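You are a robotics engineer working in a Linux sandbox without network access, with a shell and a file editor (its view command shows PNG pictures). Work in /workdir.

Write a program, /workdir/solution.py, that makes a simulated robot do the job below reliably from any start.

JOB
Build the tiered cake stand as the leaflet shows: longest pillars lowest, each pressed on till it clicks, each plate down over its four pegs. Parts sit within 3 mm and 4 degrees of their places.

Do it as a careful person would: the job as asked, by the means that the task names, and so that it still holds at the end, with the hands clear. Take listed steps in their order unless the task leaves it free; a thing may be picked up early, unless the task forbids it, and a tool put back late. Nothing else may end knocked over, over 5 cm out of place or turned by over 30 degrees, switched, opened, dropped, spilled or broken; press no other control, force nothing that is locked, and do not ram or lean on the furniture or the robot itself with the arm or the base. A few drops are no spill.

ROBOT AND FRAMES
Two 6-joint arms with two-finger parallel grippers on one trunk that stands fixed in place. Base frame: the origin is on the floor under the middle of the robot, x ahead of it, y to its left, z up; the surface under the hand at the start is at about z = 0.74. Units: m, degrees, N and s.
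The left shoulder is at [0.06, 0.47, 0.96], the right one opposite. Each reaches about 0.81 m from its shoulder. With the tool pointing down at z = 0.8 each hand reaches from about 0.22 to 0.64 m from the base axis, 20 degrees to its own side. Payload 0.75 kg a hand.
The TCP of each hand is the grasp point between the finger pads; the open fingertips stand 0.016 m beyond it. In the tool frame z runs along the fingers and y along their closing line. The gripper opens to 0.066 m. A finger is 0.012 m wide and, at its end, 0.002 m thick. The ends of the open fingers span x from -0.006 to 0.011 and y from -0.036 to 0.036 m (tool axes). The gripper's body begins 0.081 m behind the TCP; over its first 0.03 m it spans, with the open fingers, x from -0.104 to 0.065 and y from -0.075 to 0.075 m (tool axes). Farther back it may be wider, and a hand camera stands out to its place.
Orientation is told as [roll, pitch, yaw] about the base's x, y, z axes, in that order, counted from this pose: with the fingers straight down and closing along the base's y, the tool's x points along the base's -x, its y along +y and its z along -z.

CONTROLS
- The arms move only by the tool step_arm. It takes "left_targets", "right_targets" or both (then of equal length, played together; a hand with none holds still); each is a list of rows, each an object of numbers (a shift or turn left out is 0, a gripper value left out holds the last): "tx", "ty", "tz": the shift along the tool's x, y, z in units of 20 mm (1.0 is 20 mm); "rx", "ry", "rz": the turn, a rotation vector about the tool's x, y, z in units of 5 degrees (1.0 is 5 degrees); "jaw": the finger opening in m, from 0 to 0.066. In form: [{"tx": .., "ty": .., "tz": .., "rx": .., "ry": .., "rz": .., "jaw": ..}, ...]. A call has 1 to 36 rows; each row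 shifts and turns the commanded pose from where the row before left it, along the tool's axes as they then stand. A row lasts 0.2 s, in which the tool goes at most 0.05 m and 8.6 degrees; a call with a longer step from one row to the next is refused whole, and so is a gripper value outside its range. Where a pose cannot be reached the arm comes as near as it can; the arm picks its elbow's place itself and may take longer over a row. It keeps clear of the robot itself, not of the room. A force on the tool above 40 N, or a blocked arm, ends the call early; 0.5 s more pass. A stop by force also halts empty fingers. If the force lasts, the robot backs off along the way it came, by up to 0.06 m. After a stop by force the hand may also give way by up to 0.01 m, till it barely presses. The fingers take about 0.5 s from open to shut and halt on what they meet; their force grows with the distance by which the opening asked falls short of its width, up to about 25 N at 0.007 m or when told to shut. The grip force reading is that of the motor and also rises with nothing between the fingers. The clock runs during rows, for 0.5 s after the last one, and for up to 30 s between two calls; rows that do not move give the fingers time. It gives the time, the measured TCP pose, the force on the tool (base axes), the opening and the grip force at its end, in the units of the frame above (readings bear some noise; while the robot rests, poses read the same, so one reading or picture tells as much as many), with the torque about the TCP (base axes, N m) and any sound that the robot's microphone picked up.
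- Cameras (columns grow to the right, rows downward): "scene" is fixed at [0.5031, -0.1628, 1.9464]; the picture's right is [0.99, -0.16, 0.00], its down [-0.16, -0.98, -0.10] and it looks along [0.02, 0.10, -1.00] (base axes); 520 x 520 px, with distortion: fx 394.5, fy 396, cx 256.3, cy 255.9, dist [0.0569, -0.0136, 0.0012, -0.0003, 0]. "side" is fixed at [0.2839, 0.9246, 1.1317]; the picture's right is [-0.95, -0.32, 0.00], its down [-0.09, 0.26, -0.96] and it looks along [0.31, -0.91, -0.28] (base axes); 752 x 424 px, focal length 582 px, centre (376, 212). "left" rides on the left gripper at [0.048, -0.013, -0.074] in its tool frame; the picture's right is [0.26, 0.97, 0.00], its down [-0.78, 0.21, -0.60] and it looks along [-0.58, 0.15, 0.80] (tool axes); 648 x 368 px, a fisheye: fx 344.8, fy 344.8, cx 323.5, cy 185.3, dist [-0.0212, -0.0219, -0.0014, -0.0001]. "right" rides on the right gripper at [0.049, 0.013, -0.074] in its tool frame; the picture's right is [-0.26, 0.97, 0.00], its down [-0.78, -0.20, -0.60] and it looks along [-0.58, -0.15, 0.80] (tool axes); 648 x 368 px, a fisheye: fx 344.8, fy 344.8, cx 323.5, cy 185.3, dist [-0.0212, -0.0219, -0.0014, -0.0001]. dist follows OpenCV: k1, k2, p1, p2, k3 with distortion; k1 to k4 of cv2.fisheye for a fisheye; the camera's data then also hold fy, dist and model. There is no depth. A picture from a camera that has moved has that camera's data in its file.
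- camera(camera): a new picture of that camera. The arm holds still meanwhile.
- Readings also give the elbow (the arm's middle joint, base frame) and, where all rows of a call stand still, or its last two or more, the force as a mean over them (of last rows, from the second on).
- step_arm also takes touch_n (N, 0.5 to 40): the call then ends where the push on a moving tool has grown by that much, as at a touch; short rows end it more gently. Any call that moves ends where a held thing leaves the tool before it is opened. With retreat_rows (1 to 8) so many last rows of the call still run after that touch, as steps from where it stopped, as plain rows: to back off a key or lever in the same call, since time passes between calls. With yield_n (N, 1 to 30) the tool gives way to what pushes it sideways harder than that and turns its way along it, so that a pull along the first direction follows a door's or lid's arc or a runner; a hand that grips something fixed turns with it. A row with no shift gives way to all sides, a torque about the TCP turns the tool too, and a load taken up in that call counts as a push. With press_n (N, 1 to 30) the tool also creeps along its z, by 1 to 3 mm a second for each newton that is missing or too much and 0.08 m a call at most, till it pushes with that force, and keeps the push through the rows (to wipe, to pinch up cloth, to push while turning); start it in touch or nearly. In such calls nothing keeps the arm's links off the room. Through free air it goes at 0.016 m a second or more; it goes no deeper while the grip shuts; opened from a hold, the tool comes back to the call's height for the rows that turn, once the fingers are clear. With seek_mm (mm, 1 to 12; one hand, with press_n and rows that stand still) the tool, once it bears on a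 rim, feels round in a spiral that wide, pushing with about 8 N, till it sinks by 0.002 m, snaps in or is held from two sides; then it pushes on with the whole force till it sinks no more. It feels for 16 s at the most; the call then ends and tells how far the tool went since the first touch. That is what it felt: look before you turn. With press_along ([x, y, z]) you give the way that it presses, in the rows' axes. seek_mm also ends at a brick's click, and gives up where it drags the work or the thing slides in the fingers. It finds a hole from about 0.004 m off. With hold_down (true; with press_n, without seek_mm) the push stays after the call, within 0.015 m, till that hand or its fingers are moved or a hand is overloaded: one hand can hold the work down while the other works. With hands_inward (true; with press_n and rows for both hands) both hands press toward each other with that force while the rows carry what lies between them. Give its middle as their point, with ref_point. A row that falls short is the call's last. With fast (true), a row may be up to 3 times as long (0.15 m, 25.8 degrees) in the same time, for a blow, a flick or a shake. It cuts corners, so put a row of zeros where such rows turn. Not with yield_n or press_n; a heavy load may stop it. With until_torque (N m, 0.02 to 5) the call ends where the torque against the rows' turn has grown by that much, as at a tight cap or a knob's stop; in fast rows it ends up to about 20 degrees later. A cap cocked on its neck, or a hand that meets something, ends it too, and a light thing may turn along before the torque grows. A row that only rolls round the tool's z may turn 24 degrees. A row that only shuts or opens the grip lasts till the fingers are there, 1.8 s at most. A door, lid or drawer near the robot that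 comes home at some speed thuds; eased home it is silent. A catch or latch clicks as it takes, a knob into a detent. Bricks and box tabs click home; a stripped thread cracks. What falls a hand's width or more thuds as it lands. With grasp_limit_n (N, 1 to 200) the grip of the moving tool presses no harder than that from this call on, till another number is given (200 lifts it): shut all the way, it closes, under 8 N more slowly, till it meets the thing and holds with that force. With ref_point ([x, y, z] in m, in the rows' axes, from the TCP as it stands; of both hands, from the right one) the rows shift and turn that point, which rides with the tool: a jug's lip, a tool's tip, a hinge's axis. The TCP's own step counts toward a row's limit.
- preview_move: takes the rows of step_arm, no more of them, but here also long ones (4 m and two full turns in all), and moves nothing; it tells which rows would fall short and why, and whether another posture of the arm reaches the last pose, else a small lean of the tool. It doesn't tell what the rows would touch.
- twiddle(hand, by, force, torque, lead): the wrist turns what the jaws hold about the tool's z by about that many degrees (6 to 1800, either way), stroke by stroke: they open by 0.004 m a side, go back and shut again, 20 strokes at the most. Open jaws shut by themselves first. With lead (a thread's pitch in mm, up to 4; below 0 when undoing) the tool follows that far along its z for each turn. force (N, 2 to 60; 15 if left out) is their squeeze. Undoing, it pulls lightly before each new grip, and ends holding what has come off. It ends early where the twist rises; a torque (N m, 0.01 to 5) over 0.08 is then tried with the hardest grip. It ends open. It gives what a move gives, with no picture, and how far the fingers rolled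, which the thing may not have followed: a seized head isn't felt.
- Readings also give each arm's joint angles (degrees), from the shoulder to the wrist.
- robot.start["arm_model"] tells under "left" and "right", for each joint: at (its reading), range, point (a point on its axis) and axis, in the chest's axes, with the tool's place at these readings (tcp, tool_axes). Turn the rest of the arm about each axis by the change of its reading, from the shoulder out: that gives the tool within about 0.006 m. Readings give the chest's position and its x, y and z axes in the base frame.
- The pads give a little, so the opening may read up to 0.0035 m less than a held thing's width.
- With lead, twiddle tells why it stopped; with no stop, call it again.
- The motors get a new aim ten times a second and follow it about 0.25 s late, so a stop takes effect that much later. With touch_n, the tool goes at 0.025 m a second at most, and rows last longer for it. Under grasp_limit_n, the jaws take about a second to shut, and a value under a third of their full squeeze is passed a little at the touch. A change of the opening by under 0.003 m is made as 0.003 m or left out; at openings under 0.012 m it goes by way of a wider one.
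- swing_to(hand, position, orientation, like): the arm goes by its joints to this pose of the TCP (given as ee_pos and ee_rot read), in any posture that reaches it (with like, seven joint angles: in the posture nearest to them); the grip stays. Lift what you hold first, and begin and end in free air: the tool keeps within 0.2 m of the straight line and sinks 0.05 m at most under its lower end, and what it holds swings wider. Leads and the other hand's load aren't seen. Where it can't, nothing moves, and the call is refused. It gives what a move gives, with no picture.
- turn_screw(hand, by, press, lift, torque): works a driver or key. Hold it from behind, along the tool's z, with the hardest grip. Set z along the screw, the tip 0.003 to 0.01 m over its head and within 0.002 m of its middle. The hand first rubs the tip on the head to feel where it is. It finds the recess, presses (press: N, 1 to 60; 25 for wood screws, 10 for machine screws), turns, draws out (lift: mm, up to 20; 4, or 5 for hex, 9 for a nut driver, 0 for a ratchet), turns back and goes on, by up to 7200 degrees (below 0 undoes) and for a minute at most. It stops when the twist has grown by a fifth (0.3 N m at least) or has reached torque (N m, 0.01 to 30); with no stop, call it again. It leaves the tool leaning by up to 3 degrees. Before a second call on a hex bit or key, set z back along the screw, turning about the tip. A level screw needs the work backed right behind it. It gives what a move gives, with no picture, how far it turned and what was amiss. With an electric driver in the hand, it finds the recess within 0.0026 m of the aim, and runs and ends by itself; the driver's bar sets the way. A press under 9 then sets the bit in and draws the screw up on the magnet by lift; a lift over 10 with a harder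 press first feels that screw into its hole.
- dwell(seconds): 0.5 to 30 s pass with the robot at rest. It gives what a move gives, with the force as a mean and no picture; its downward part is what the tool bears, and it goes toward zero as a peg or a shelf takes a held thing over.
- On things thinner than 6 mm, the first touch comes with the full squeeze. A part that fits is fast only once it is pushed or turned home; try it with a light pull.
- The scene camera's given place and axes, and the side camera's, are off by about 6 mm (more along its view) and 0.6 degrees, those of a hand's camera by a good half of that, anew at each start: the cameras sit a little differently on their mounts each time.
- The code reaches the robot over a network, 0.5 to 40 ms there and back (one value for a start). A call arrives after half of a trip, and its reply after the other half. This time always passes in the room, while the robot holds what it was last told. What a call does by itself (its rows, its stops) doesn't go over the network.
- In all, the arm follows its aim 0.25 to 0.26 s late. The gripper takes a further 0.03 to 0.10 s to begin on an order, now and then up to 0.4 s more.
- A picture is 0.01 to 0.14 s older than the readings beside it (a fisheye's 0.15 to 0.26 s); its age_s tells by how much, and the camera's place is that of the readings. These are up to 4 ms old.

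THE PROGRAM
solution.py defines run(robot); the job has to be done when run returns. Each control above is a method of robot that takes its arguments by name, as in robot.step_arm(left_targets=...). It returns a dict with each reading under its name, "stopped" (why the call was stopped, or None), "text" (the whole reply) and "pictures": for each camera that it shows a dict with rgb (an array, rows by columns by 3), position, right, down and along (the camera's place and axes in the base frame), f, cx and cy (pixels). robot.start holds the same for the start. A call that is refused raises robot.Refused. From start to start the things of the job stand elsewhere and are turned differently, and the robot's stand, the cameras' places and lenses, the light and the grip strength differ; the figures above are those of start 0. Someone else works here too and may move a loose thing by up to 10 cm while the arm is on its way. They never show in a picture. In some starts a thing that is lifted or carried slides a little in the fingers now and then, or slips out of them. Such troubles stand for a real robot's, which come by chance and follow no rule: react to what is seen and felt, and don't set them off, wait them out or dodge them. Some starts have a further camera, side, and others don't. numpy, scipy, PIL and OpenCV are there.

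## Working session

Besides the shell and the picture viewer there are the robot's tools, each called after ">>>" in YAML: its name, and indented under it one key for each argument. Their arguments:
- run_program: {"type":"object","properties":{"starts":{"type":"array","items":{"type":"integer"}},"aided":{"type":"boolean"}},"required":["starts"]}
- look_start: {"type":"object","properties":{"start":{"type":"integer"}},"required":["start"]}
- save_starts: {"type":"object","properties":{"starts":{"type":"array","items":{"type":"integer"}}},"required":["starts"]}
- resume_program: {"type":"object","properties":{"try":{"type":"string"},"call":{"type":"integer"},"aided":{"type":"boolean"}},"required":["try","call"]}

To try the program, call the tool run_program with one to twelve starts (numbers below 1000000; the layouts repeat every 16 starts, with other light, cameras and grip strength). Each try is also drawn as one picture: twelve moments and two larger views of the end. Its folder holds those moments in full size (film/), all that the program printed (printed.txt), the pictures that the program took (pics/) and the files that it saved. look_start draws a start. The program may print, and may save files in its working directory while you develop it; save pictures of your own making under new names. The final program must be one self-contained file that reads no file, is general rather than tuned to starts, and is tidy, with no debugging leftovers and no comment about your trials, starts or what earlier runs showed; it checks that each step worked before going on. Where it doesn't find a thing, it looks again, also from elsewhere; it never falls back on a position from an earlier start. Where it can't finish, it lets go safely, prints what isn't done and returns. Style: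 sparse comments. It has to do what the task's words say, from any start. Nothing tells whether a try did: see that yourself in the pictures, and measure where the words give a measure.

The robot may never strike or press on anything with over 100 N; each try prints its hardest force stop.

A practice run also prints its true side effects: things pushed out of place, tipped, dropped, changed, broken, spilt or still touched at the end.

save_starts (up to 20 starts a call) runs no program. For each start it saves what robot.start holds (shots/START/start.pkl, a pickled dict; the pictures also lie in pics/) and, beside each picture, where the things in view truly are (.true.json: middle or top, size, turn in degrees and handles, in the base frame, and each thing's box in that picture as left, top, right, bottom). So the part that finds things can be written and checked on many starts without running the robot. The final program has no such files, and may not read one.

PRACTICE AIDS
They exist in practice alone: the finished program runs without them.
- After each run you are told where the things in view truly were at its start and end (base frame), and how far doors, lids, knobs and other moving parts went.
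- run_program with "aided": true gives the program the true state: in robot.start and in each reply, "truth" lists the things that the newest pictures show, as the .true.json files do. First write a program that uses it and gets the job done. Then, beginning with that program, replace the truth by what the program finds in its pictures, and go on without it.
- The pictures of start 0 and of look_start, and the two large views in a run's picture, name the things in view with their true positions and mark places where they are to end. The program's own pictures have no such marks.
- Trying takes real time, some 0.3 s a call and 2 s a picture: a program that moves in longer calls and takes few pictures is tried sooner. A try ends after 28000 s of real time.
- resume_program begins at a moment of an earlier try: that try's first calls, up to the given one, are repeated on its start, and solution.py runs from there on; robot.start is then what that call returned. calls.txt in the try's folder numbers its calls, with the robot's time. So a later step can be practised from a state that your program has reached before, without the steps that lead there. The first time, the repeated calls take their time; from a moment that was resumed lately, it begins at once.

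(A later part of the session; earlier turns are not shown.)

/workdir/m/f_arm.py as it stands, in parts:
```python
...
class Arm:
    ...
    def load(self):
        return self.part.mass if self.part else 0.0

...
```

```bash
cd /workdir && cat m/h_look.py; cat t/dbg.py t/look.py t/build.py t/sub.py
```

```text
# ---------------------------------------------------------------- looking about

class Surveyor:
    """Swings the arms about and keeps the world in line with what the cameras show."""

    def __init__(self, robot):
        self.link = Link(robot)
        self.tracker = Tracker({side: inverse(self.link.tool(side)) @ camera_pose(robot.start["pictures"][side])
                                for side in SIDES})
        self.plates = self.tracker.plates
        self.world = World(self.plates)
        self.arms = [Arm(self.link, self.tracker, side) for side in SIDES]
        self.scene_shift = np.zeros(3)

    def park(self, arm):
        if np.abs(arm.q - PARKED).max() > rad(6):
            arm.follow(self.world.route(arm, PARKED) if self.world.leaflet else [PARKED])
        arm.get_in_step()

    def swing(self, arm, q):
        for other in self.arms:
            if other is not arm:
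                self.park(other)
        arm.follow(self.world.route(arm, q))
        arm.get_in_step()

    def swing_over(self, arm, M):
        q = arm.solve(self.world.hover(arm, M), rad(1.2))
        if q is None:
            raise Trouble("the %s arm cannot get above its goal" % arm.side)
        self.swing(arm, q)

    def rise(self, arm):
        arm.glide(self.world.hover(arm, arm.tool))

    def read(self, arm, view):
        """Tracks the plates that a picture shows."""
        self.tracker.begin(view)
        if arm.part:
            view.hide(arm.part.cylinders(view.tool @ inverse(arm.hold)))
        plates = [plate for plate in [self.world.top, *self.world.spare] if plate is not arm.part]
        view.shown = {}
        for plate in sorted(plates, key=lambda plate: norm(view.project(plate.M[:3, 3]) - view.centre)):
            view.note = None  # DEV
            view.shown[plate] = self.tracker.track(view, plate, self.world.obstacles(plate, arm.part))
            if view.shown[plate] is not None: LOG.say("  track", len(LOG.calls), view.shown[plate], view.note, "doubt %.1f" % (1e3 * self.tracker.doubt(view, plate, np.array([plate.shape.pegs, 0, 0]))), "slack", (self.tracker.x[self.tracker._arm(view.side)][18:21] * 1e3).round(1))  # DEV
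        return view

    def look(self, arm):
        LOG.snap(self, "look")  # DEV
        return self.read(arm, arm.picture())

    def viewpoints(self, arm, aim):
        camera = self.tracker.mount(arm.side)
        for distance, heading, (tilt, roll) in itertools.product(
                (0.23, 0.31), range(0, 360, 30), ((0, 0), (12, 0), (15, 180), (30, 180), (45, 180))):
            R = tool_axes(*rad([heading, tilt, roll]))
            M = pose(R, aim - R @ apply(camera, unit(np.array([0, -0.2, 1])) * distance))
            q = arm.solve(M)
            if q is not None:
                yield M, q

    def sighting(self, arm, targets):
        """A function of the tool's pose: the ways from the targets to the camera, and how well each shows."""
        field, blockers = arm.field(), self.world.obstacles(arm.part)

        def sight(M):
            to = apply(M, field.eye) - targets
            ways, distances = unit(to), norm(to, axis=1)
            clear = cylinder_hits(apply(M, field.eye), -ways, blockers) > distances - 0.02
            shown = field.shows(field.project(apply(inverse(M), targets)))
            return ways, clear * shown * np.clip((ways[:, 2] - 0.35) / 0.3, 0, 1) * np.minimum(0.26 / distances, 1) ** 2

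        return sight

    def cover(self, arm, targets, weights, views, count, enough=0.0, near=None):
        """Adds up to count views, each showing as many targets as it can from a side not yet seen."""
        sight = self.sighting(arm, targets)
        for _ in range(count):
            earlier = [sight(view.tool) for view in views]
            need, aims = weights * np.prod([np.ones(len(targets))] + [1 - 0.6 * seen for _, seen in earlier], 0), []
            while len(aims) < 4 and need.max() > 0:
                group = norm(targets - targets[need.argmax()], axis=1) < 0.13
                aims.append(np.average(targets[group], 0, need[group]))
                need = need * ~group
            options, start = [], arm.q
            for M, q in itertools.chain(*(self.viewpoints(arm, aim) for aim in aims + [np.average(targets, 0, weights)])):
                ways, gain = sight(M)
                for before, seen in earlier:
                    gain = gain * (1 - seen * (0.4 + 0.55 * np.exp(-(norm(ways - before, axis=1) / 0.5) ** 2)))
                effort = 0.08 * strain(q) + (0.06 * np.abs(q - start).max() if near is None else 0.15 * norm(q - near))
                options.append((gain @ weights * np.exp(-effort), M, q))
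            options.sort(key=lambda option: -option[0])
            gain, q = next(((gain, q) for gain, M, q in options if self.world.swing_room(arm, M) > 0.015), (0, None))
            if gain <= enough:
                break
            self.swing(arm, q)
            views.append(self.look(arm))
            LOG.say(" view", arm.side, "gain %.1f of %.0f" % (gain, weights.sum()), np.degrees(q).round())  # DEV
        return views

    def outline_of(self, plate):
        return apply(plate.M, np.vstack([ring(plate.shape.white, 8), plate.pegs + UP * PEG_HEIGHT, plate.holes]))

    def locate(self, arm, plate, views, limit, point=np.zeros(3)):
        """Takes more pictures until a point of the plate is known to within a limit."""
        targets = self.outline_of(plate)
        for _ in range(4):
            if any(view.shown[plate] for view in views) and self.tracker.doubt(views[-1], plate, point) < limit:
                return views
            if sum(view.shown[plate] is False for view in views) < 3:
                self.cover(arm, targets, np.ones(len(targets)), views, 1)
        if not any(view.shown[plate] for view in views):
            raise Trouble("the %s is not where it was" % plate.shape.name)
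        return views

    def overview(self):
        """Finds the plates roughly in the scene camera's picture, and gives that picture."""
        for arm in self.arms:
            self.park(arm)
        scene = self.link.picture("scene")
        scene.M, scene.middles = moved(scene.M, self.scene_shift), {}
        for plate in [self.world.top, *self.world.spare]:
            height = plate.M[2, 3] if plate.seat is not None else TABLE + (0.013 if plate.level else 0.018)
            discs = find_discs(scene, plate.shape, height, [0.55, 0], 0.6)
            if not discs:
                raise Trouble("the %s is not to be seen" % plate.shape.name)
            middle = scene.middles[plate] = discs[0][1]
            if plate.M is None or norm(middle - plate.M[:3, 3]) > 0.015:
                turn = 0 if plate.M is None else np.arctan2(plate.M[1, 0], plate.M[0, 0])
                self.tracker.expect(plate, pose(rot(2, turn), middle), 0.015, 0.002, rad(0.15), 1.0)
                plate.turn_known = False
            else:
                self.tracker.loosen(plate, 0.002, rad(2))
        if self.world.leaflet is None:
            self.world.leaflet = max(plate.M[0, 3] for plate in self.plates[2:]) + 0.11, self.plates[0].M[1, 3] + 0.1
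        return scene

    def glints(self, scene):
        """Points over the table at which the scene camera shows something small that is golden or bright."""
        bright = cv2.morphologyEx(scene.red, cv2.MORPH_TOPHAT, np.ones((11, 11))) > 70
        points = Table.GRID.reshape(-1, 3) + 0.02 * UP
        points = points[(points[:, 0] > 0.24) & (points[:, 0] < self.world.leaflet[0] - 0.02) & (np.abs(points[:, 1]) < 0.7)]
        pixels = scene.project(points)
        covered = cv2.dilate(scene.silhouette(solids(self.plates)), np.ones((9, 9)))
        found = (sample(cv2.blur(scene.gold, (2, 2)), pixels) > 0.4) | (sample(bright.astype(float), pixels) > 0.9)
        points = points[found & scene.shows(pixels) & (sample(covered, pixels) == 0)]
        return points[np.unique((points / 0.03).round(), axis=0, return_index=True)[1]]

    def missing(self):
        """How many pillars of each length are not accounted for."""
        return [4 - len(plate.filled) - sum(pillar.tier == plate.level for pillar in self.world.loose)
                for plate in self.plates[:3]]

    def on_half(self, arm, points):
        return SIDES[arm.side] * (self.plates[0].M[1, 3] - points[..., 1]) > 0

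    def scan(self, arm, glints):
        """Pictures of one arm's half of the table; the first one shows a whole plate."""
        plates = [plate for plate in self.world.spare if self.on_half(arm, plate.M[:3, 3])] + [self.world.top]
        outlines, glints = [self.outline_of(plate) for plate in plates], glints[self.on_half(arm, glints)]
        views = self.cover(arm, outlines[0], np.ones(len(outlines[0])), [], 1)
        targets = np.vstack([glints, *outlines])
        self.cover(arm, targets, np.where(np.arange(len(targets)) < len(glints), 1, 0.45), views, 6, 2.5)
        for plate in plates:
            self.locate(arm, plate, views, 0.004)
        return views

    def search(self, arm, views):
        """Finds the loose pillars on one arm's half of the table, looking again at those seen poorly."""
        world, way = self.world, SIDES[arm.side]
        known = [pillar for pillar in world.loose if not self.on_half(arm, pillar.middle)]
        box = np.sort([[0.24, self.plates[0].M[1, 3] + way * 0.03], [world.leaflet[0], -way * 0.72]], 0)
        for more in (3, 0):
            LOG.quiet = True  # DEV
            for view in views:
                self.read(arm, view)
            LOG.quiet = False  # DEV
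            found, count = find_pillars(views, self.plates, known, *box), len(views)
            world.loose = known + found
            LOG.say("found", " ".join("%d%s(%.3f %.3f %.3f|%.2f)" % (p.tier, "S" if p.standing else "L", *p.middle, p.note[3][0] / p.note[3][1]) for p in found))  # DEV
            ends = np.array([apply(pillar.M, UP * z) for pillar in found for z in (0.003, pillar.body)])
            if not found or len(self.cover(arm, ends, np.ones(len(ends)), views, more, 1 + 0.08 * len(ends))) == count:
                break

    def survey(self, arms):
        scene = self.overview()
        glints = self.glints(scene)
        for arm, views in reversed([(arm, self.scan(arm, glints)) for arm in arms]):
            self.search(arm, views)
        if self.world.table is None:
            self.scene_shift = np.mean([plate.M[:3, 3] - middle for plate, middle in scene.middles.items()], 0)
            scene.M = moved(scene.M, self.scene_shift)
            self.world.table = Table(scene, self.plates)

    def confirm(self, arm, pillar, pick):
        """Checks from near the picking pose that a pillar is where it was. Tells if nothing new lies beside it."""
        targets = apply(pillar.M, np.vstack([ring(COLLAR, 4, pillar.body * t) for t in (0, 0.5, 1.1)]))
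        hover, before = self.world.hover(arm, pick), pillar.middle
        if pillar.standing and self.sighting(arm, targets)(hover)[1][4:].mean() > 0.45:
            self.swing_over(arm, pick)
            view = self.look(arm)
        else:
            views = self.cover(arm, targets, np.ones(len(targets)), [], 1, near=arm.solve(hover, rad(4)))
            if not views:
                return True
            view = views[0]
        share = fit_loose(pillar, [view], self.world.obstacles(pillar), (12, 8, 5, 3), 0.0007)
        evidence = gold_evidence(view, self.plates, [other for other in self.world.loose if other is not pillar])
        _, mean = support(pillar, [view], [evidence])
        strange = cv2.erode((explain(view, evidence, view.silhouette(pillar.cylinders())) > 0.5).astype(np.uint8), np.ones((11, 11)))
        strange &= view.silhouette(upright(pose(p=pillar.middle), [(0, 0, -0.01, 0.03, 0.07)]))
        LOG.say("  confirm %d share %.2f mean %.2f strange %d" % (len(LOG.calls), share, mean, strange.sum()), ((pillar.middle - before) * 1e3).round(1))  # DEV
        if share < 0.35 or mean < 0.2 or norm(pillar.middle - before) > 0.012:
            raise Trouble("a %s pillar is not where it was" % PILLAR_NAMES[pillar.tier])
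        return strange.sum() < 60
exec(open('/workdir/t/common.py').read())
class FakeRobot:
    class Refused(Exception): pass
def pic(run,L,n):
    """picture returned by call n (1-based)"""
    c=L['calls'][n-1]; k=list(c['r']['pictures'])[0]
    files=sorted(glob.glob('/workdir/runs/%s/pics/*.png'%run),key=lambda f:int(f.split('/')[-1].split('_')[0]))
    f=files[-1-sum(x['name']=='camera' for x in L['calls'][n:])]; assert f.endswith(k+'.png'),f
    return dict(c['r']['pictures'][k],rgb=cv2.imread(f)[...,::-1].copy())
def openrun(run):
    run=glob.glob('/workdir/runs/%s*'%run)[0].split('/')[-1]; return run,pickle.load(open('/workdir/runs/%s/log.pkl'%run,'rb'))
def state(run,L,n,kind=None):
    """builder as of the last snapshot at or before n calls"""
    r=FakeRobot(); r.start=dict(L['begin'],pictures={k:dict(v,rgb=np.zeros((368,648,3),np.uint8)) for k,v in L['begin']['pictures'].items()})
    b=Builder(r); st=[t for t in L['snaps'] if t['n']<=n and kind in(None,t['kind'])][-1]; LOG.restore(b,st,L['table'])
    b.link.readings=([L['begin']]+[c['r'] for c in L['calls'][:n] if c['name']!='camera'])[-1]
    return b
def relook(run,L,n):
    b=state(run,L,n-1); p=pic(run,L,n); side=list(L['calls'][n-1]['r']['pictures'])[0]
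    b.link.robot.camera=lambda camera:dict(pictures={camera:p}); arm=[a for a in b.arms if a.side==side][0]
    return b,arm,b.look(arm)
def draw(v,b,extra=()):
    im=v.rgb[...,::-1].copy(); e=cv2.morphologyEx(v.free,cv2.MORPH_GRADIENT,np.ones((2,2)))>0; im[e]=(255,120,0)
    for p in [*b.world.loose,*extra,*(q for pl in b.plates for q in pl.pillars())]:
        im[cv2.morphologyEx(v.silhouette(p.cylinders()),cv2.MORPH_GRADIENT,np.ones((2,2)))>0]=(0,0,255)
    for p in b.plates:
        P=apply(p.M,np.vstack([ring(p.shape.white,60),p.holes,p.pegs+UP*0.01]))
        for a in v.project(P[unit(P-v.eye)@v.M[:3,2]>0.4]): cv2.circle(im,tuple(np.clip(a,-99,999).round().astype(int).tolist()),1,(0,200,0),-1)
    return im
def truth(L,n,name=''):
    return [(t['name'],t['centre'],t.get('tilt'),t.get('yaw')) for t in L['calls'][n-1]['r'].get('truth',[]) if name in t['name']]
exec(open('/workdir/t/dbg.py').read())
run,L=openrun(sys.argv[1]); ims=[]
for n in map(int,sys.argv[2:]):
    b,arm,v=relook(run,L,n); im=draw(v,b); cv2.putText(im,str(n),(5,360),0,0.7,(0,255,255),2); ims.append(im)
sheet(ims,min(3,len(ims)) if len(ims)!=4 else 2); print('\n'.join(LOG.lines))
import glob,sys,re
s=''.join(open(f).read() for f in sorted(glob.glob('/workdir/m/*.py')))
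if len(sys.argv)>1 and sys.argv[1]=='final':
    s=s.replace('    try:  # DEV\n        builder.build()\n','    builder.build()\n')
    s=''.join(l for l in s.splitlines(True) if not l.rstrip().endswith('# DEV')).rstrip()+'\n'
else:
    opt=eval('dict(%s)'%(sys.argv[1] if len(sys.argv)>1 else ''))
    s+='OPT.update(%r)\n'%opt
    s=s.replace('raise SystemExit','raise Halt').replace('    finally: LOG.save()','    except Halt: pass\n    finally: LOG.save()')+'class Halt(BaseException): pass\n'
    if 'resume' in opt:
        s=s.replace('    builder = Builder(robot)\n','''    L=pickle.load(open('/workdir/runs/%s/log.pkl'%OPT['resume'][0],'rb'))
    robot.start.update({k:v for k,v in L['begin'].items() if k!='pictures'}); robot.start['pictures']={k:dict(v,rgb=np.zeros((368,648,3),np.uint8)) for k,v in L['begin']['pictures'].items()}
    builder = Builder(robot)\n''')
compile(s,'solution.py','exec'); open('/workdir/solution.py','w').write(s); print(len(s.splitlines()),'lines')
def sub(f,*pairs):
    s=open('/workdir/m/'+f).read()
    for a,b in pairs:
        assert s.count(a)==1,(f,a,s.count(a)); s=s.replace(a,b)
    open('/workdir/m/'+f,'w').write(s)
```

```bash
cd /workdir && python3 t/show.py 020; cat t/common.py; ls runs/020_start33
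```

```text
== 020_start32

0/0s Fo v F0 v v v v v v v F3 v Fo v v v v found2L2L2L2L found0S0S0L1S1L0L1S1L shift[-0.025 0.035 0. ]
33/68s l2 $3.3 a135 STAGE v c0.63[-0.2,-0.7,-0.1]
51/118s l2 $2.1 a90 STAGE v c0.62[0.7,-1.,-0.1]
68/153s drag right [-0.026 0.035 -0. ] cost 0.8 F0 v v
91/191s drag right [ 0.017 -0.01 -0. ] cost 1.0 F3 v
108/215s r0 $0.4 a50 c0.54[0.9,-1.5,0.2] h49.9 v h49.9 0.2 -0.8!
142/271s r0 $0.1 a50 c0.63[1.2,-0.7,0.4] h50.3 h50.1 -1.2 -2.1!
166/315s r0 $2.7 a90 STAGE v c0.69[2.2,-2.1,-0.4]
181/355s r0 $0.3 a50 v c0.08[3.5,-0.9,-0.1] strange48 TROUBLE 183 a long pillar is not where it was
183/363s v v v v v v v found0L1S1L0L1S1L shift[0. 0. 0.]
200/394s r0 $0.2 a50 v c0.67[-0.1,-0.1,0.,] h50.6 v h50.6 0.0 -1.2!
229/451s r0 $2.8 a90 STAGE v c0.73[-0.1,-0.3,-0.1]
244/489s r0 $0.6 a55 v c0.71[-0.9,-0.1,0.4] h55.0 h55.0 -1.7!
264/528s rplate $0.4 a20 HT HT -0.6 -0.5 v lies [3.5 3.3 1.3 1.4] 3.2
295/577s r1 $0.1 a50 c0.77[-0.7,-0.3,0.3] h49.3 v h49.6 7.2 h51.6 1.9 1.9 0.2 -8.2!
337/646s r1 $0.1 a50 c0.78[-0.4,0.,0.4] h49.3 h49.3 0.4 -0.4!
363/689s r1 $1.3 a50 v c0.63[0.5,-1.4,-0.1] h52.1 F1 h52.3 -1.6 -2.1 -6.8 TROUBLE 396 the pillar does not lie in the hand as it should
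396/740s v v v v found1L1L v found1L1L shift[0. 0. 0.]
416/785s r1 $0.1 a50 v c0.77[-0.3,-0.7,0.2] h50.3 F1 h50.3 -1.9!
438/826s r1 $0.7 a50 v c0.63[-0.4,-0.8,0.2] h51.0 h51.0 -0.2 -0.6!
465/874s lplate $1.9 a40 HT HT -1.3 -1.3 v lies [-1.9 -1.9 -2.1 -2.1] 1.1
494/930s l2 $0.6 a50 v c0.69[2.9,-2.7,-0.1] h49.5 v h49.5 -0.5 0.8 -0.3 -0.5 -1.3!
523/977s l2 $1.2 a50 v c0.75[1.2,0.3,0.,] h50.1 h50.4 2.3 2.0 2.3 1.4 1.2 0.7 0.2 h42.1 1.0 0.9 0.1!
567/1047s l2 $1.3 a60 v c0.66[0.4,-1.3,0.1] TROUBLE 576 the left hand did not get a proper hold
576/1064s v v v v found2L2L shift[0. 0. 0.]
589/1090s l2 $1.5 a65 v c0.65[0.5,-0.5,0.3] h66.7 v h67.5 0.0 -0.7!
616/1142s l2 $5.1 a60 STAGE v c0.54[-0.4,-0.1,-0.,]
634/1184s l2 $0.3 a50 v c0.58[6.5,-1.8,-0.1] h49.4 h50.2 7.0 h49.9 -0.6 -1.5!
665/1233s v lplate $1.1 a45 v HT HT 2.0 0.7 v lies [-1.5 -1.8 -0.9 -0.6] 0.6
== 020_start33

0/0s F0 v F0 v v v v v v v F3 v v v v v v found2L2S2L2L found0S1L1S1S0L1L0L0L shift[0. 0. 0.]
34/67s r0 $0.2 a50 c0.76[0.7,-0.1,0.7] h49.8 v h49.8 2.8 2.5 2.2 -1.0 -3.3!
65/133s r0 $0.2 a50 v c0.75[-0.7,-1.5,-0.2] h49.3 v h49.3 1.4 0.3!
93/187s r0 $0.2 a50 F1 v c0.67[-5.1,-5.1,-0.1] h49.1 h51.3 -1.5 -1.3 -1.8 -2.4 -6.6 TROUBLE 126 the pillar does not lie in the hand as it should
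126/241s v v v v v v v found1S1S1L0L0L0L v v v v v v found2S2L2L2L missing [-1, 1, 0]shift[0. 0. 0.]
168/340s r0 $0.2 a50 v c0.64[-0.2,0.7,-0.1] h49.4 h49.4 2.3 2.1 1.7 1.3 -5.6!
201/404s r0 $2.7 a60 STAGE v c0.66[0.5,-0.6,-0.2] TROUBLE 211 the right arm was stopped: stopped in row 2 (right hand): the force on the tool passed its limit at 47 N (the readings are from after the stop); the commanded pose is now the measured one
211/425s v v v v v F1 v found1S1L1S1L0L shift[0. 0. 0.]
227/455s r0 $2.7 a60 STAGE v c0.60[0.3,-0.4,-0.2] TROUBLE 238 the right arm was stopped: stopped in row 3 (right hand): the force on the tool passed its limit at 44 N (the readings are from after the stop); the commanded pose is now the measured one
238/479s v v v v v v found1L1L0L1S1S shift[0. 0. 0.]
254/511s r0 $2.7 a60 STAGE v c0.65[0.4,-0.5,-0.2] TROUBLE 263 the right arm was stopped: stopped in row 3 (right hand): the force on the tool passed its limit at 44 N (the readings are from after the stop); the commanded pose is now the measured one
== 020_start34

0/0s F0 v v Fo v v v v v v F3 v v v F3 v v found2L2L2L2L found0S0L1S1L0L1L1S0S shift[-0.07 -0.03 0. ]
32/66s drag right [-0.035 -0.015 0. ] cost 1.3 v
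51/110s drag right [-0.038 -0.01 -0. ] cost 1.3 F0 v F0 v v
71/139s r0 $0.7 a50 c0.46[1.1,-0.5,-0.,] TROUBLE 74 a long pillar is not where it was
74/149s v v v v v v v found1S0S1L1L0L0L1S0S shift[0. 0. 0.]
91/183s r0 $0.7 a50 c0.48[-1.,-1.,0.2] TROUBLE 93 a long pillar is not where it was
93/195s v v v v v v found0S0L1S1L1L0S0L1S shift[0. 0. 0.]
108/225s r0 $0.7 a50 c0.47[0.1,-1.,0.1] TROUBLE 110 a long pillar is not where it was
110/233s v v v v v v found0S1S1L1L1S0L0L0S shift[0. 0. 0.]
125/264s r0 $0.7 a50 c0.47[-0.2,-1.4,0.1] TROUBLE 127 a long pillar is not where it was
import pickle,glob,sys,time,os
for f in sorted(glob.glob('/workdir/m/*.py')): exec(compile(open(f).read(),f,'exec'))
np.set_printoptions(precision=3,suppress=True,linewidth=220)
def rp(r,h): return pose(Rotation.from_euler('xyz',r[h+'_ee_rot'],degrees=True).as_matrix()@DOWN_POSE,r[h+'_ee_pos'])
def load(s):
    L=pickle.load(open(glob.glob('/workdir/runs/01[12]_start%d/log.pkl'%s)[0],'rb')); st=L[0]['r']
    mounts={h:inverse(rp(st,h))@camera_pose(st['pictures'][h]) for h in SIDES}
    views=[]; truth={}
    for l in L:
        for t in l['r'].get('truth',[]): truth[(t['name'],tuple(np.round(t['centre'],2)))]=t
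        if l['name']!='camera': continue
        h=list(l['r']['pictures'])[0]; v=View(l['r']['pictures'][h]); v.tag=l['tag']
        if h=='scene': scene=v; tr=l['r']['truth']; continue
        q0=rad(l['last'][h+'_joint angles'])[[0,1,3,4,5,6]]
        v.side=h; v.q=min(postures(h,v.M@inverse(mounts[h])),key=lambda q:np.abs(q-q0).sum()); v.jaw=l['last'][h+'_opening']; v.load=0.
        views.append(v)
    return mounts,scene,views,tr
def true_plates(tr):
    return [next(t for t in tr if n in t['name']) for n in ('base','large','medium cake','small')]
def sheet(ims,cols,name='v/a.png'):
    ims=list(ims)
    while len(ims)%cols: ims.append(ims[0]*0)
    cv2.imwrite('/workdir/'+name,np.vstack([np.hstack(ims[i:i+cols]) for i in range(0,len(ims),cols)]))
def calibrate(s,log=False):
    mounts,scene,views,tr=load(s); K=Tracker(mounts); TP=true_plates(tr)
    for p,t in zip(K.plates,TP):
        z=TABLE+(0.018 if p.level==0 else 0.014)
        f=find_discs(scene,p.shape,z,[0.55,0],0.6)
        if log: print(p.shape.name,[(round(float(a),2),(b[:2]-t['centre'][:2]).round(3)) for a,b in f])
        K.expect(p,pose(p=f[0][1]),0.015,0.002,rad(0.15),1.0)
    for v in views:
        K.begin(v); v.res=[]
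        for p in sorted(K.plates,key=lambda p:norm(v.project(p.M[:3,3])-[324,130])):
            v.note=None; ok=K.track(v,p,solids([o for o in K.plates if o is not p]))
            if ok is not None: v.res.append((ok,v.note))
        v.slack=K.x[K._arm(v.side)][K.SLACK].copy()
        if log: print(v.tag,[(int(a),)+tuple(map(float,b or ())) for a,b in v.res],(v.slack[:3]*1e3).round(1))
    return K,scene,views,tr
def cached(s):
    mounts,scene,views,tr=load(s); c=pickle.load(open('/workdir/t/cache/%d.pkl'%s,'rb'))
    K=Tracker(mounts); K.x,K.P=c['x'],c['P']
    for p in K.plates: K._place(p); p.turn_known=True
    for v,o in zip(views,c['views']):
        v.M,v.tool,v.ws=o['M'],o['tool'],o['ws']; v.free=np.unpackbits(o['free']).reshape(v.free.shape)
    return K,scene,views,tr
def zone(K,h):
    c=K.plates[1].M[:3,3] if h=='right' else (K.plates[2].M[:3,3]+K.plates[3].M[:3,3])/2
    return (c[:2]+[-0.32,-0.3],c[:2]+[0.08,0.2]) if h=='right' else (c[:2]+[-0.27,-0.27],c[:2]+[0.15,0.22])
def crop(v,p,others=np.zeros((0,8)),Z=3,half=50,held=False):
    c=v.project(p.middle); im=cv2.warpAffine(v.rgb[...,::-1].copy(),np.array([[Z,0,Z*(half-c[0])],[0,Z,Z*(half-c[1])]]),(2*half*Z,2*half*Z),flags=cv2.INTER_CUBIC)
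    to=lambda px:tuple(((px-c+half)*Z).round().astype(int).tolist())
    _,px,n=outline_points(v,p.cylinders())
    for a in px: cv2.circle(im,to(a),1,(255,0,0),-1)
    m,_=edge_marks(v,p,others,3,held)
    if len(m.targets):
        e,_=v.misses(m,p.M); px=v.project(apply(p.M,m.points))-e[:,None]*m.normals
        for a in px: cv2.circle(im,to(a),1,(0,0,255),-1)
    return im
calls.txt
film
film.png
log.pkl
log.txt
pics
printed.txt
solution.py
```

```bash
cd /workdir && grep confirm runs/020_start34/log.txt; python3 t/look.py 020_start34 74 93 | tail -5
```

```text
  confirm 74 share 0.46 mean 0.01 strange 0 [ 1.1 -0.5 -0. ]
  confirm 93 share 0.48 mean 0.00 strange 0 [-1.  -1.   0.2]
  confirm 110 share 0.47 mean 0.05 strange 0 [ 0.1 -1.   0.1]
  confirm 127 share 0.47 mean 0.08 strange 0 [-0.2 -1.4  0.1]
  track 1 True (0, (24), 24, (0), 0, (2.7)) doubt 0.9 slack [ 0.  -0.3 -0.2]
  track 1 True (1, (28), 28, (0), 0, (0.5)) doubt 0.4 slack [-0.1 -0.3 -0.2]
  track 2 True (0, (26), 27, (0), 0, (4.4)) doubt 0.6 slack [-0.3 -0.4 -0.3]
```

View /workdir/v/a.png

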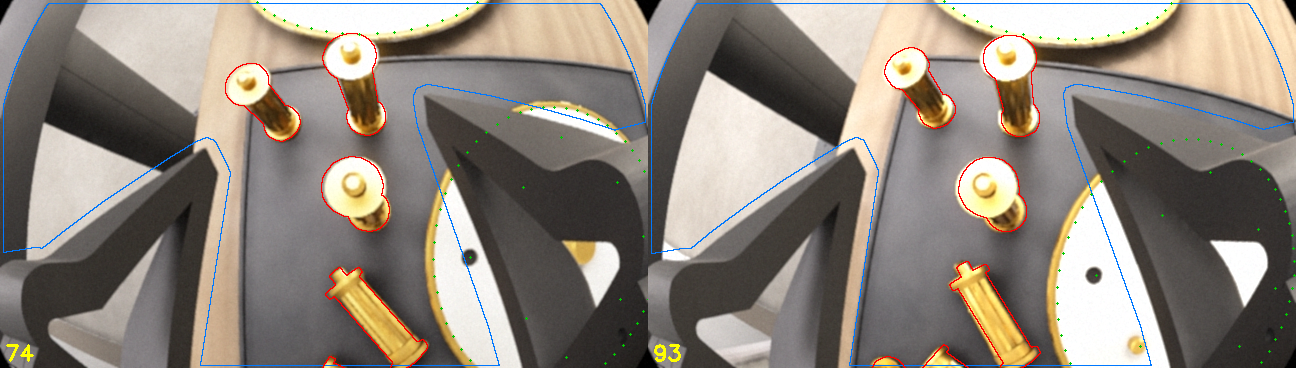

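```bash
cd /workdir && sed -n '/^STEP 93/,/^STEP 168/p' runs/020_start33/log.txt | grep -v "track\| view" | cut -c1-250; sed -n '/^STEP 201/,/^STEP 227/p' runs/020_start33/log.txt | grep -v "track\| view"| cut -c1-250; cat runs/020_start33/calls.txt | sed -n '100,135p' | cut -c1-150
```

```text
STEP 93 clock 186.8 cpu 18
take right 0 cost 0.2 [ 0.298 -0.385  0.76 ] angle 50 0.044 
  confirm 95 share 0.67 mean 0.83 strange 0 [-5.1 -5.1 -0.1]
    miss 97 [ 0.9 -0.6  0.1] 0.1
    miss 97 [ 0.9 -0.6  0.1] 0.1
    miss 98 [ 0.5  0.4 -2. ] 0.3
    miss 98 [ 0.5  0.4 -2. ] 0.3
    miss 99 [ 2.7 -0.  -0.1] 0.7
    miss 100 [-0.2 -0.3 -1. ] 0.1
  closed 0.0164
  held 104 share 0.41 angle 49.1 [array([-0.6,  0.8]), (0.6)] foot [ 1.6  0.9 -0. ]
  held 106 share 0.28 angle 51.3 [array([-0.9, -2.2]), (0.72)] foot [-7.9 -1.7  8.5]
    miss 114 [ 1.8 -0.4 13.9] 1.4
    miss 115 [ 1.8 -0.   7.2] 1.4
    miss 116 [ 0.9 -0.4  2.4] 1.4
    miss 117 [ 1.1 -0.4 -0.3] 1.4
   press h -1.5  0.0164
   press h -1.3  0.0164
   press h -1.8  0.0164
   press h -2.4  0.0164
   press h -6.6  0.0168
TROUBLE 126 the pillar does not lie in the hand as it should
STEP 126 clock 241.3 cpu 20
    miss 133 [ 4.3 -0.3 -1.3] 1.2
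    miss 134 [ 4.4 -0.1 -3.5] 1.1
    miss 135 [ 4.3 -0.1 -3.7] 1.2
found 1S(0.305 -0.357 0.779|1.82) 1S(0.305 -0.297 0.779|1.74) 1L(0.349 -0.342 0.760|1.10) 0L(0.310 -0.483 0.753|1.00) 0L(0.360 -0.226 0.760|1.12) 0L(0.378 -0.484 0.752|1.02)
found 2S(0.407 0.278 0.772|1.67) 2L(0.358 0.279 0.760|1.16) 2L(0.302 0.165 0.753|1.11) 2L(0.415 0.174 0.757|1.17)
missing [-1, 1, 0] site [ 0.47  -0.049  0.757] [0. 0. 0.]
STEP 168 clock 340.3 cpu 34
STEP 201 clock 403.7 cpu 36
take right 0 cost 2.7 [ 0.341 -0.487  0.752] angle 60 0.044 stage
  confirm 203 share 0.66 mean 0.76 strange 0 [ 0.5 -0.6 -0.2]
    miss 205 [ 0.7 -0.9  0.6] 0.7
    miss 205 [ 0.7 -0.9  0.6] 0.7
    miss 206 [ 2.1 -0.2  0.7] 0.3
    miss 207 [ 1.1 -0.3 -0.6] 0.4
    miss 208 [ 1.8 -0.1  7.8] 1.3
TROUBLE 211 the right arm was stopped: stopped in row 2 (right hand): the force on the tool passed its limit at 47 N (the readings are from after the stop); the commanded pose is now the measured one
STEP 211 clock 424.9 cpu 39
found 1S(0.305 -0.357 0.778|1.57) 1L(0.349 -0.341 0.760|1.11) 1S(0.305 -0.297 0.779|1.69) 1L(0.303 -0.481 0.751|1.03) 0L(0.378 -0.484 0.751|1.05)
missing [0, 0, 0] site [ 0.469 -0.05   0.757] [0. 0. 0.]
STEP 227 clock 455.2 cpu 45
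100 203.1 s step_arm
101 204.0 s step_arm
102 207.7 s step_arm
103 215.2 s step_arm
104 215.2 s camera
105 218.4 s step_arm
106 218.4 s camera
107 219.8 s step_arm
108 221.0 s step_arm
109 221.9 s step_arm
110 223.0 s step_arm
111 224.2 s step_arm
112 225.3 s step_arm
113 226.4 s step_arm
114 227.5 s step_arm
115 229.0 s step_arm
116 230.2 s step_arm
117 231.3 s step_arm
118 232.4 s step_arm
119 233.5 s step_arm
120 234.7 s step_arm
121 235.8 s step_arm
122 236.9 s step_arm
123 238.4 s step_arm
124 239.8 s step_arm
125 241.3 s step_arm
126 241.3 s camera
127 244.8 s step_arm
128 253.4 s step_arm
129 254.5 s step_arm
130 258.0 s step_arm
131 258.9 s step_arm
132 260.7 s step_arm
133 262.0 s step_arm
134 263.1 s step_arm
135 264.4 s step_arm
```

View /workdir/runs/020_start33/film.png

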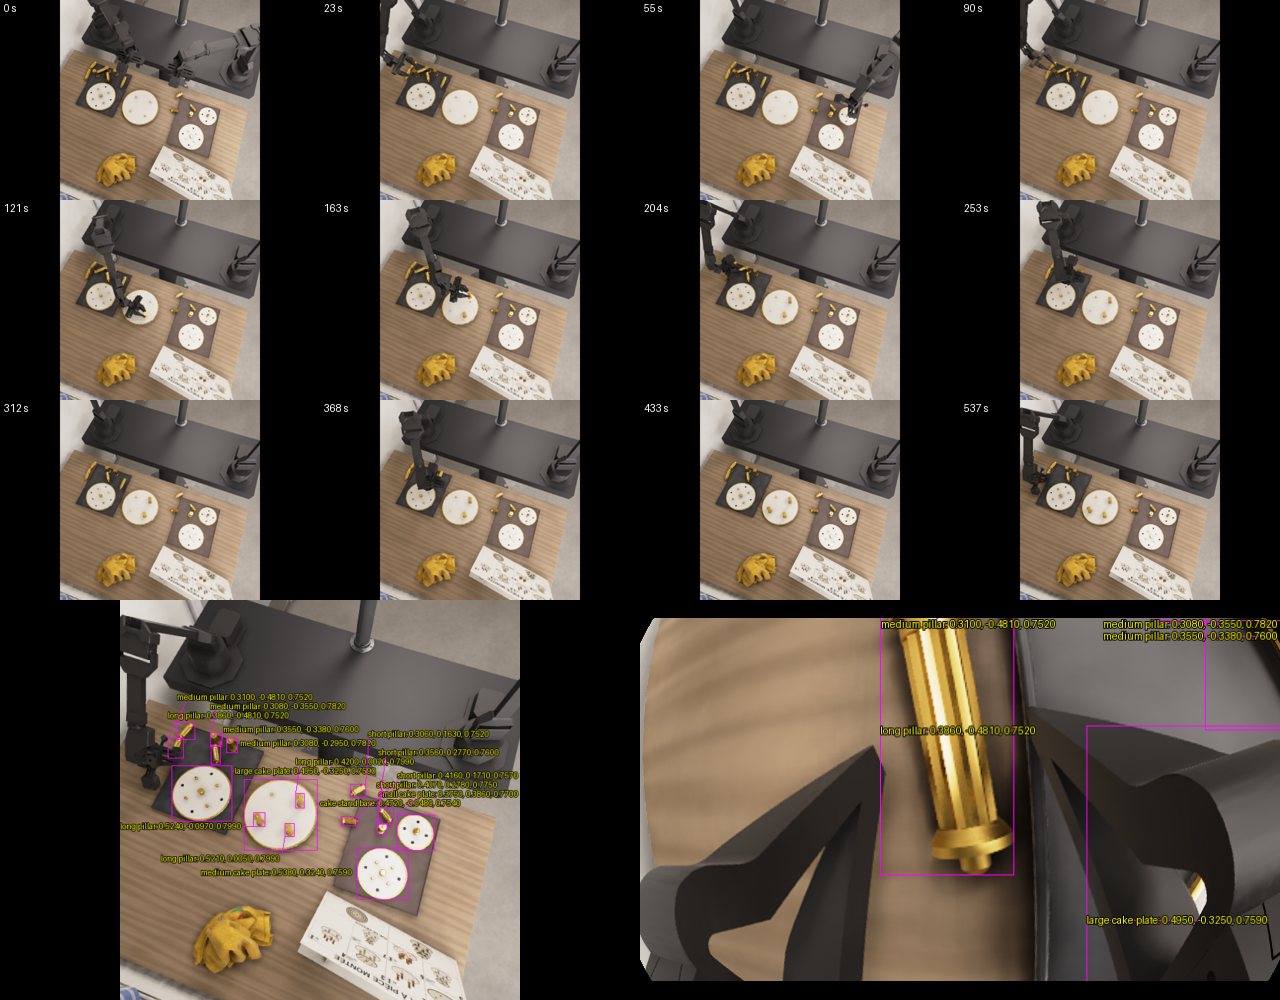

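```bash
cd /workdir && cat t/held.py; python3 t/held.py 020_start33:104 020_start33:106 020_start33:126 020_start32:396 2>&1 | tail -12; grep -n "held" runs/020_start32/log.txt | cut -c1-140 | sed -n '8,20p'; python3 - <<'E'
import json,glob
f=sorted(glob.glob('/workdir/shots/*/pics/*scene.true.json'))[:1]
print(f); 
for t in json.load(open(f[0]))['things'] if isinstance(json.load(open(f[0])),dict) else json.load(open(f[0])): print(str(t)[:260])
E
```

```text
exec(open('/workdir/t/dbg.py').read())
def held_case(run,L,n):
    b,arm,v=relook(run,L,n); arm.part.M=arm.carried; return b,arm,v
def show(v,p,p0,crop=True):
    im=v.rgb[...,::-1].copy(); k=2
    im=cv2.resize(im,None,fx=k,fy=k,interpolation=cv2.INTER_CUBIC)
    for pp,col in ((p0,(255,0,0)),(p,(0,0,255))):
        for a in outline_points(v,pp.cylinders())[1]: cv2.circle(im,tuple(((a+.5)*k-.5).round().astype(int).tolist()),1,col,-1)
    c=(v.project(p0.middle)*k).astype(int); x=np.clip(c[0]-200,0,im.shape[1]-400); y=np.clip(c[1]-200,0,im.shape[0]-400)
    return im[y:y+400,x:x+400].copy()
if __name__=='__main__':
    ims=[]
    for a in sys.argv[1:]:
        r,n=a.split(':'); run,L=openrun(r); b,arm,v=held_case(run,L,int(n)); p0=copy.deepcopy(arm.part); s=fit_held(arm.part,v)
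        im=show(v,arm.part,p0); cv2.putText(im,'%s %.2f'%(a[-9:],s),(5,390),0,0.6,(0,255,255),2); ims.append(im)
    sheet(ims,4)
237:  held 257 share 0.45 angle 55.0 [array([-0.3,  0. ]), (0.74)] foot [ 0.   0.1 -0. ]
278:  held 306 share 0.50 angle 49.3 [array([-0.6,  0.5]), (0.71)] foot [-1.1 -0.8  2. ]
284:  held 311 share 0.47 angle 49.6 [array([-0.9, -0.2]), (0.71)] foot [-0.3 -0.5  0.3]
293:  held 324 share 0.48 angle 51.6 [array([-1.5, -2. ]), (0.75)] foot [ 0.4  0.3 -2.1]
315:  held 347 share 0.47 angle 49.3 [array([-1.2,  0.8]), (0.8)] foot [-0.9 -2.5  0.7]
319:  held 349 share 0.49 angle 49.3 [array([-1.2,  0. ]), (0.75)] foot [-0.2  0.3  0.5]
338:  held 378 share 0.30 angle 52.1 [array([-2.1, -2. ]), (0.79)] foot [-4.  -3.2  8.5]
340:  held 380 share 0.28 angle 52.3 [array([-1.8, -0.2]), (0.84)] foot [-0.2  0.4 -0.2]
377:  held 426 share 0.41 angle 50.3 [array([-1.2, -0.2]), (0.75)] foot [ 1.1 -1.4  0.7]
379:  held 428 share 0.40 angle 50.3 [array([-1.5,  0. ]), (0.75)] foot [ 0.  -0.2 -0. ]
398:  held 449 share 0.47 angle 51.0 [array([ 0.3, -1. ]), (0.74)] foot [ 0.1  1.2 -0.5]
401:  held 451 share 0.48 angle 51.0 [array([-0.,  0.]), (0.72)] foot [-0.  -0.6  0. ]
443:  held 505 share 0.48 angle 49.5 [array([-0.3,  0.5]), (0.47)] foot [ 1.3 -1.8  1.8]
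['/workdir/shots/0/pics/000_scene.true.json']
{'name': 'cake stand base', 'centre': [0.552, -0.077, 0.754], 'size': [0.24, 0.24, 0.028], 'yaw': -91.0, 'tilt': 0, 'foot_top_z': [0.74, 0.768], 'box': [224, 225, 304, 305]}
{'name': 'large cake plate', 'centre': [0.595, -0.361, 0.759], 'size': [0.196, 0.196, 0.022], 'yaw': -87.0, 'tilt': 0, 'foot_top_z': [0.748, 0.77], 'box': [262, 323, 328, 392]}
{'name': 'medium cake plate', 'centre': [0.631, 0.215, 0.759], 'size': [0.156, 0.156, 0.022], 'yaw': -88.0, 'tilt': 0, 'foot_top_z': [0.748, 0.77], 'box': [247, 144, 297, 194]}
{'name': 'small cake plate', 'centre': [0.463, 0.299, 0.77], 'size': [0.116, 0.116, 0.044], 'yaw': -84.0, 'tilt': 0, 'foot_top_z': [0.748, 0.792], 'box': [196, 133, 234, 170]}
{'name': 'long pillar', 'centre': [0.446, -0.278, 0.76], 'size': [0.025, 0.025, 0.082], 'yaw': -123.0, 'tilt': 90, 'foot_top_z': [0.747, 0.773], 'box': [233, 325, 250, 352]}
{'name': 'long pillar', 'centre': [0.463, -0.337, 0.789], 'size': [0.025, 0.025, 0.082], 'yaw': -87.0, 'tilt': 0, 'foot_top_z': [0.748, 0.83], 'box': [245, 352, 254, 365]}
{'name': 'long pillar', 'centre': [0.466, -0.397, 0.789], 'size': [0.025, 0.025, 0.082], 'yaw': -87.0, 'tilt': 0, 'foot_top_z': [0.748, 0.83], 'box': [250, 373, 259, 387]}
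{'name': 'long pillar', 'centre': [0.526, -0.534, 0.752], 'size': [0.025, 0.025, 0.082], 'yaw': -4.0, 'tilt': 90, 'foot_top_z': [0.739, 0.765], 'box': [268, 416, 297, 428]}
{'name': 'medium pillar', 'centre': [0.404, -0.28, 0.782], 'size': [0.025, 0.025, 0.068], 'yaw': -87.0, 'tilt': 0, 'foot_top_z': [0.748, 0.816], 'box': [222, 336, 231, 347]}
{'name': 'medium pillar', 'centre': [0.407, -0.34, 0.782], 'size': [0.025, 0.025, 0.068], 'yaw': -87.0, 'tilt': 0, 'foot_top_z': [0.748, 0.816], 'box': [226, 356, 235, 369]}
{'name': 'medium pillar', 'centre': [0.471, -0.479, 0.76], 'size': [0.025, 0.025, 0.068], 'yaw': 162.0, 'tilt': 91, 'foot_top_z': [0.747, 0.773], 'box': [249, 401, 273, 412]}
{'name': 'medium pillar', 'centre': [0.407, -0.444, 0.761], 'size': [0.025, 0.025, 0.068], 'yaw': 27.0, 'tilt': 91, 'foot_top_z': [0.747, 0.774], 'box': [225, 389, 247, 409]}
{'name': 'short pillar', 'centre': [0.462, 0.19, 0.76], 'size': [0.025, 0.025, 0.054], 'yaw': 91.0, 'tilt': 91, 'foot_top_z': [0.747, 0.773], 'box': [215, 176, 226, 195]}
{'name': 'short pillar', 'centre': [0.562, 0.092, 0.757], 'size': [0.025, 0.025, 0.054], 'yaw': -97.0, 'tilt': 105, 'foot_top_z': [0.737, 0.776], 'box': [253, 201, 262, 219]}
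{'name': 'short pillar', 'centre': [0.347, 0.2, 0.752], 'size': [0.025, 0.025, 0.054], 'yaw': -6.0, 'tilt': 91, 'foot_top_z': [0.734, 0.77], 'box': [179, 178, 187, 197]}
{'name': 'short pillar', 'centre': [0.392, 0.074, 0.752], 'size': [0.025, 0.025, 0.054], 'yaw': -138.0, 'tilt': 91, 'foot_top_z': [0.736, 0.768], 'box': [197, 219, 214, 234]}
```

View /workdir/v/a.png

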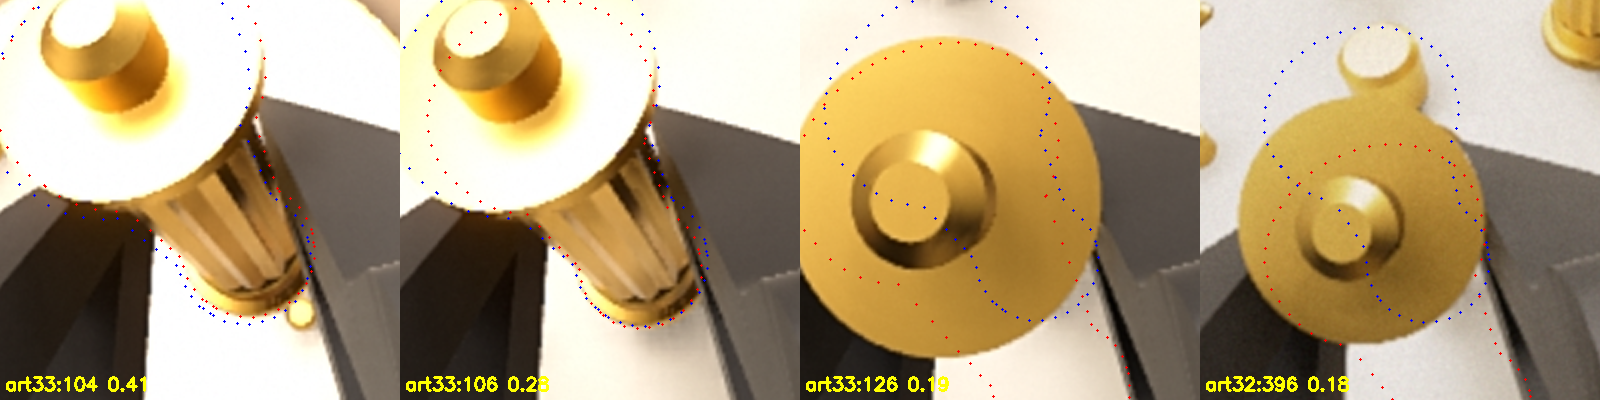

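```bash
cd /workdir && cat t/held2.py; time python3 t/held2.py 020 2>&1 | tail -70
```

```text
exec(open('/workdir/t/held.py').read().split("if __name__")[0])
def cases(pats):
    for pat in pats:
      for d in sorted(glob.glob('/workdir/runs/%s*'%pat)):
        run,L=openrun(d.split('/')[-1])
        ns=sorted({int(l.split()[1]) for l in open(d+'/log.txt') if l.split()[:1]==['held'] or 'not lie in the hand' in l})
        for n in ns:
            if not (run=="019_start17" and n>198): yield run,L,n
if __name__=='__main__':
  out=[]; ims=[]
  for run,L,n in cases(sys.argv[1:]):
    b,arm,v=held_case(run,L,n); p0=copy.deepcopy(arm.part); t0=time.time(); s=fit_held(arm.part,v); p=arm.part
    T=L['calls'][n-1]['r'].get('truth',[]); top=b.world.top
    tp=[t for t in T if ('base','large','medium cake')[top.level] in t['name']]; c=apply(p.M,UP*(p.body+0.008)/2)
    tq=min((t for t in T if 'pillar' in t['name']),key=lambda t:norm(c-t['centre']))
    e=np.full(3,np.nan) if not tp else (c-top.M[:3,3]-np.array(tq['centre'])+np.r_[tp[0]['centre'][:2],(0.758,0.837,0.902)[top.level]])*1e3
    out.append((s,*e,np.degrees(np.arccos(p.M[2,2]))-tq['tilt'],run,n,p.notes,time.time()-t0)); im=show(v,p,p0); cv2.putText(im,'%s:%d %.2f'%(run[-2:],n,s),(5,390),0,0.6,(0,255,255),2); ims.append(im)
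  A=np.array([o[:5] for o in out]); print(len(A),'score',np.percentile(A[:,0],[0,10,50,90]),'err mean',np.nanmean(A[:,1:],0),'sd',np.nanstd(A[:,1:],0),'t',out[-1][-1])
  bad=np.nan_to_num(np.abs(A[:,1:]/[1,1,2,1]).max(1))/3+0.15/A[:,0]; idx=np.argsort(-bad)[:8]
  for i in idx: print(out[i][5],out[i][6],A[i].round(2),out[i][7])
  sheet([ims[i] for i in idx],4)
39 score [0.177 0.298 0.459 0.495] err mean [-0.776  0.172 -1.823 -0.504] sd [0.903 3.641 3.605 2.697] t 0.2911839485168457
020_start32 396 [  0.18  -0.31 -13.64 -10.74 -14.82] [array([  0.9, -12.8]), np.float64(0.44)]
020_start33 126 [  0.19  -2.43 -13.93  -6.84  -7.61] [array([  0.3, -13.2]), np.float64(0.13)]
020_start32 378 [  0.3   -1.16   6.41 -12.53   1.65] [array([-2.1, -2. ]), np.float64(0.79)]
020_start33 106 [  0.28  -2.5    1.42 -11.77   1.2 ] [array([-0.9, -2.2]), np.float64(0.72)]
020_start32 380 [  0.28  -0.81   5.8  -11.56   1.06] [array([-1.8, -0.2]), np.float64(0.84)]
020_start32 311 [ 0.47 -2.7   1.44 -1.33  0.99] [array([-0.9, -0.2]), np.float64(0.71)]
020_start32 324 [ 0.48 -2.64  0.55 -0.27 -0.76] [array([-1.5, -2. ]), np.float64(0.75)]
020_start32 428 [ 0.4   0.23  2.33 -0.61  0.2 ] [array([-1.5,  0. ]), np.float64(0.75)]
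real	0m15.369s
user	0m14.848s
sys	0m0.562s
```

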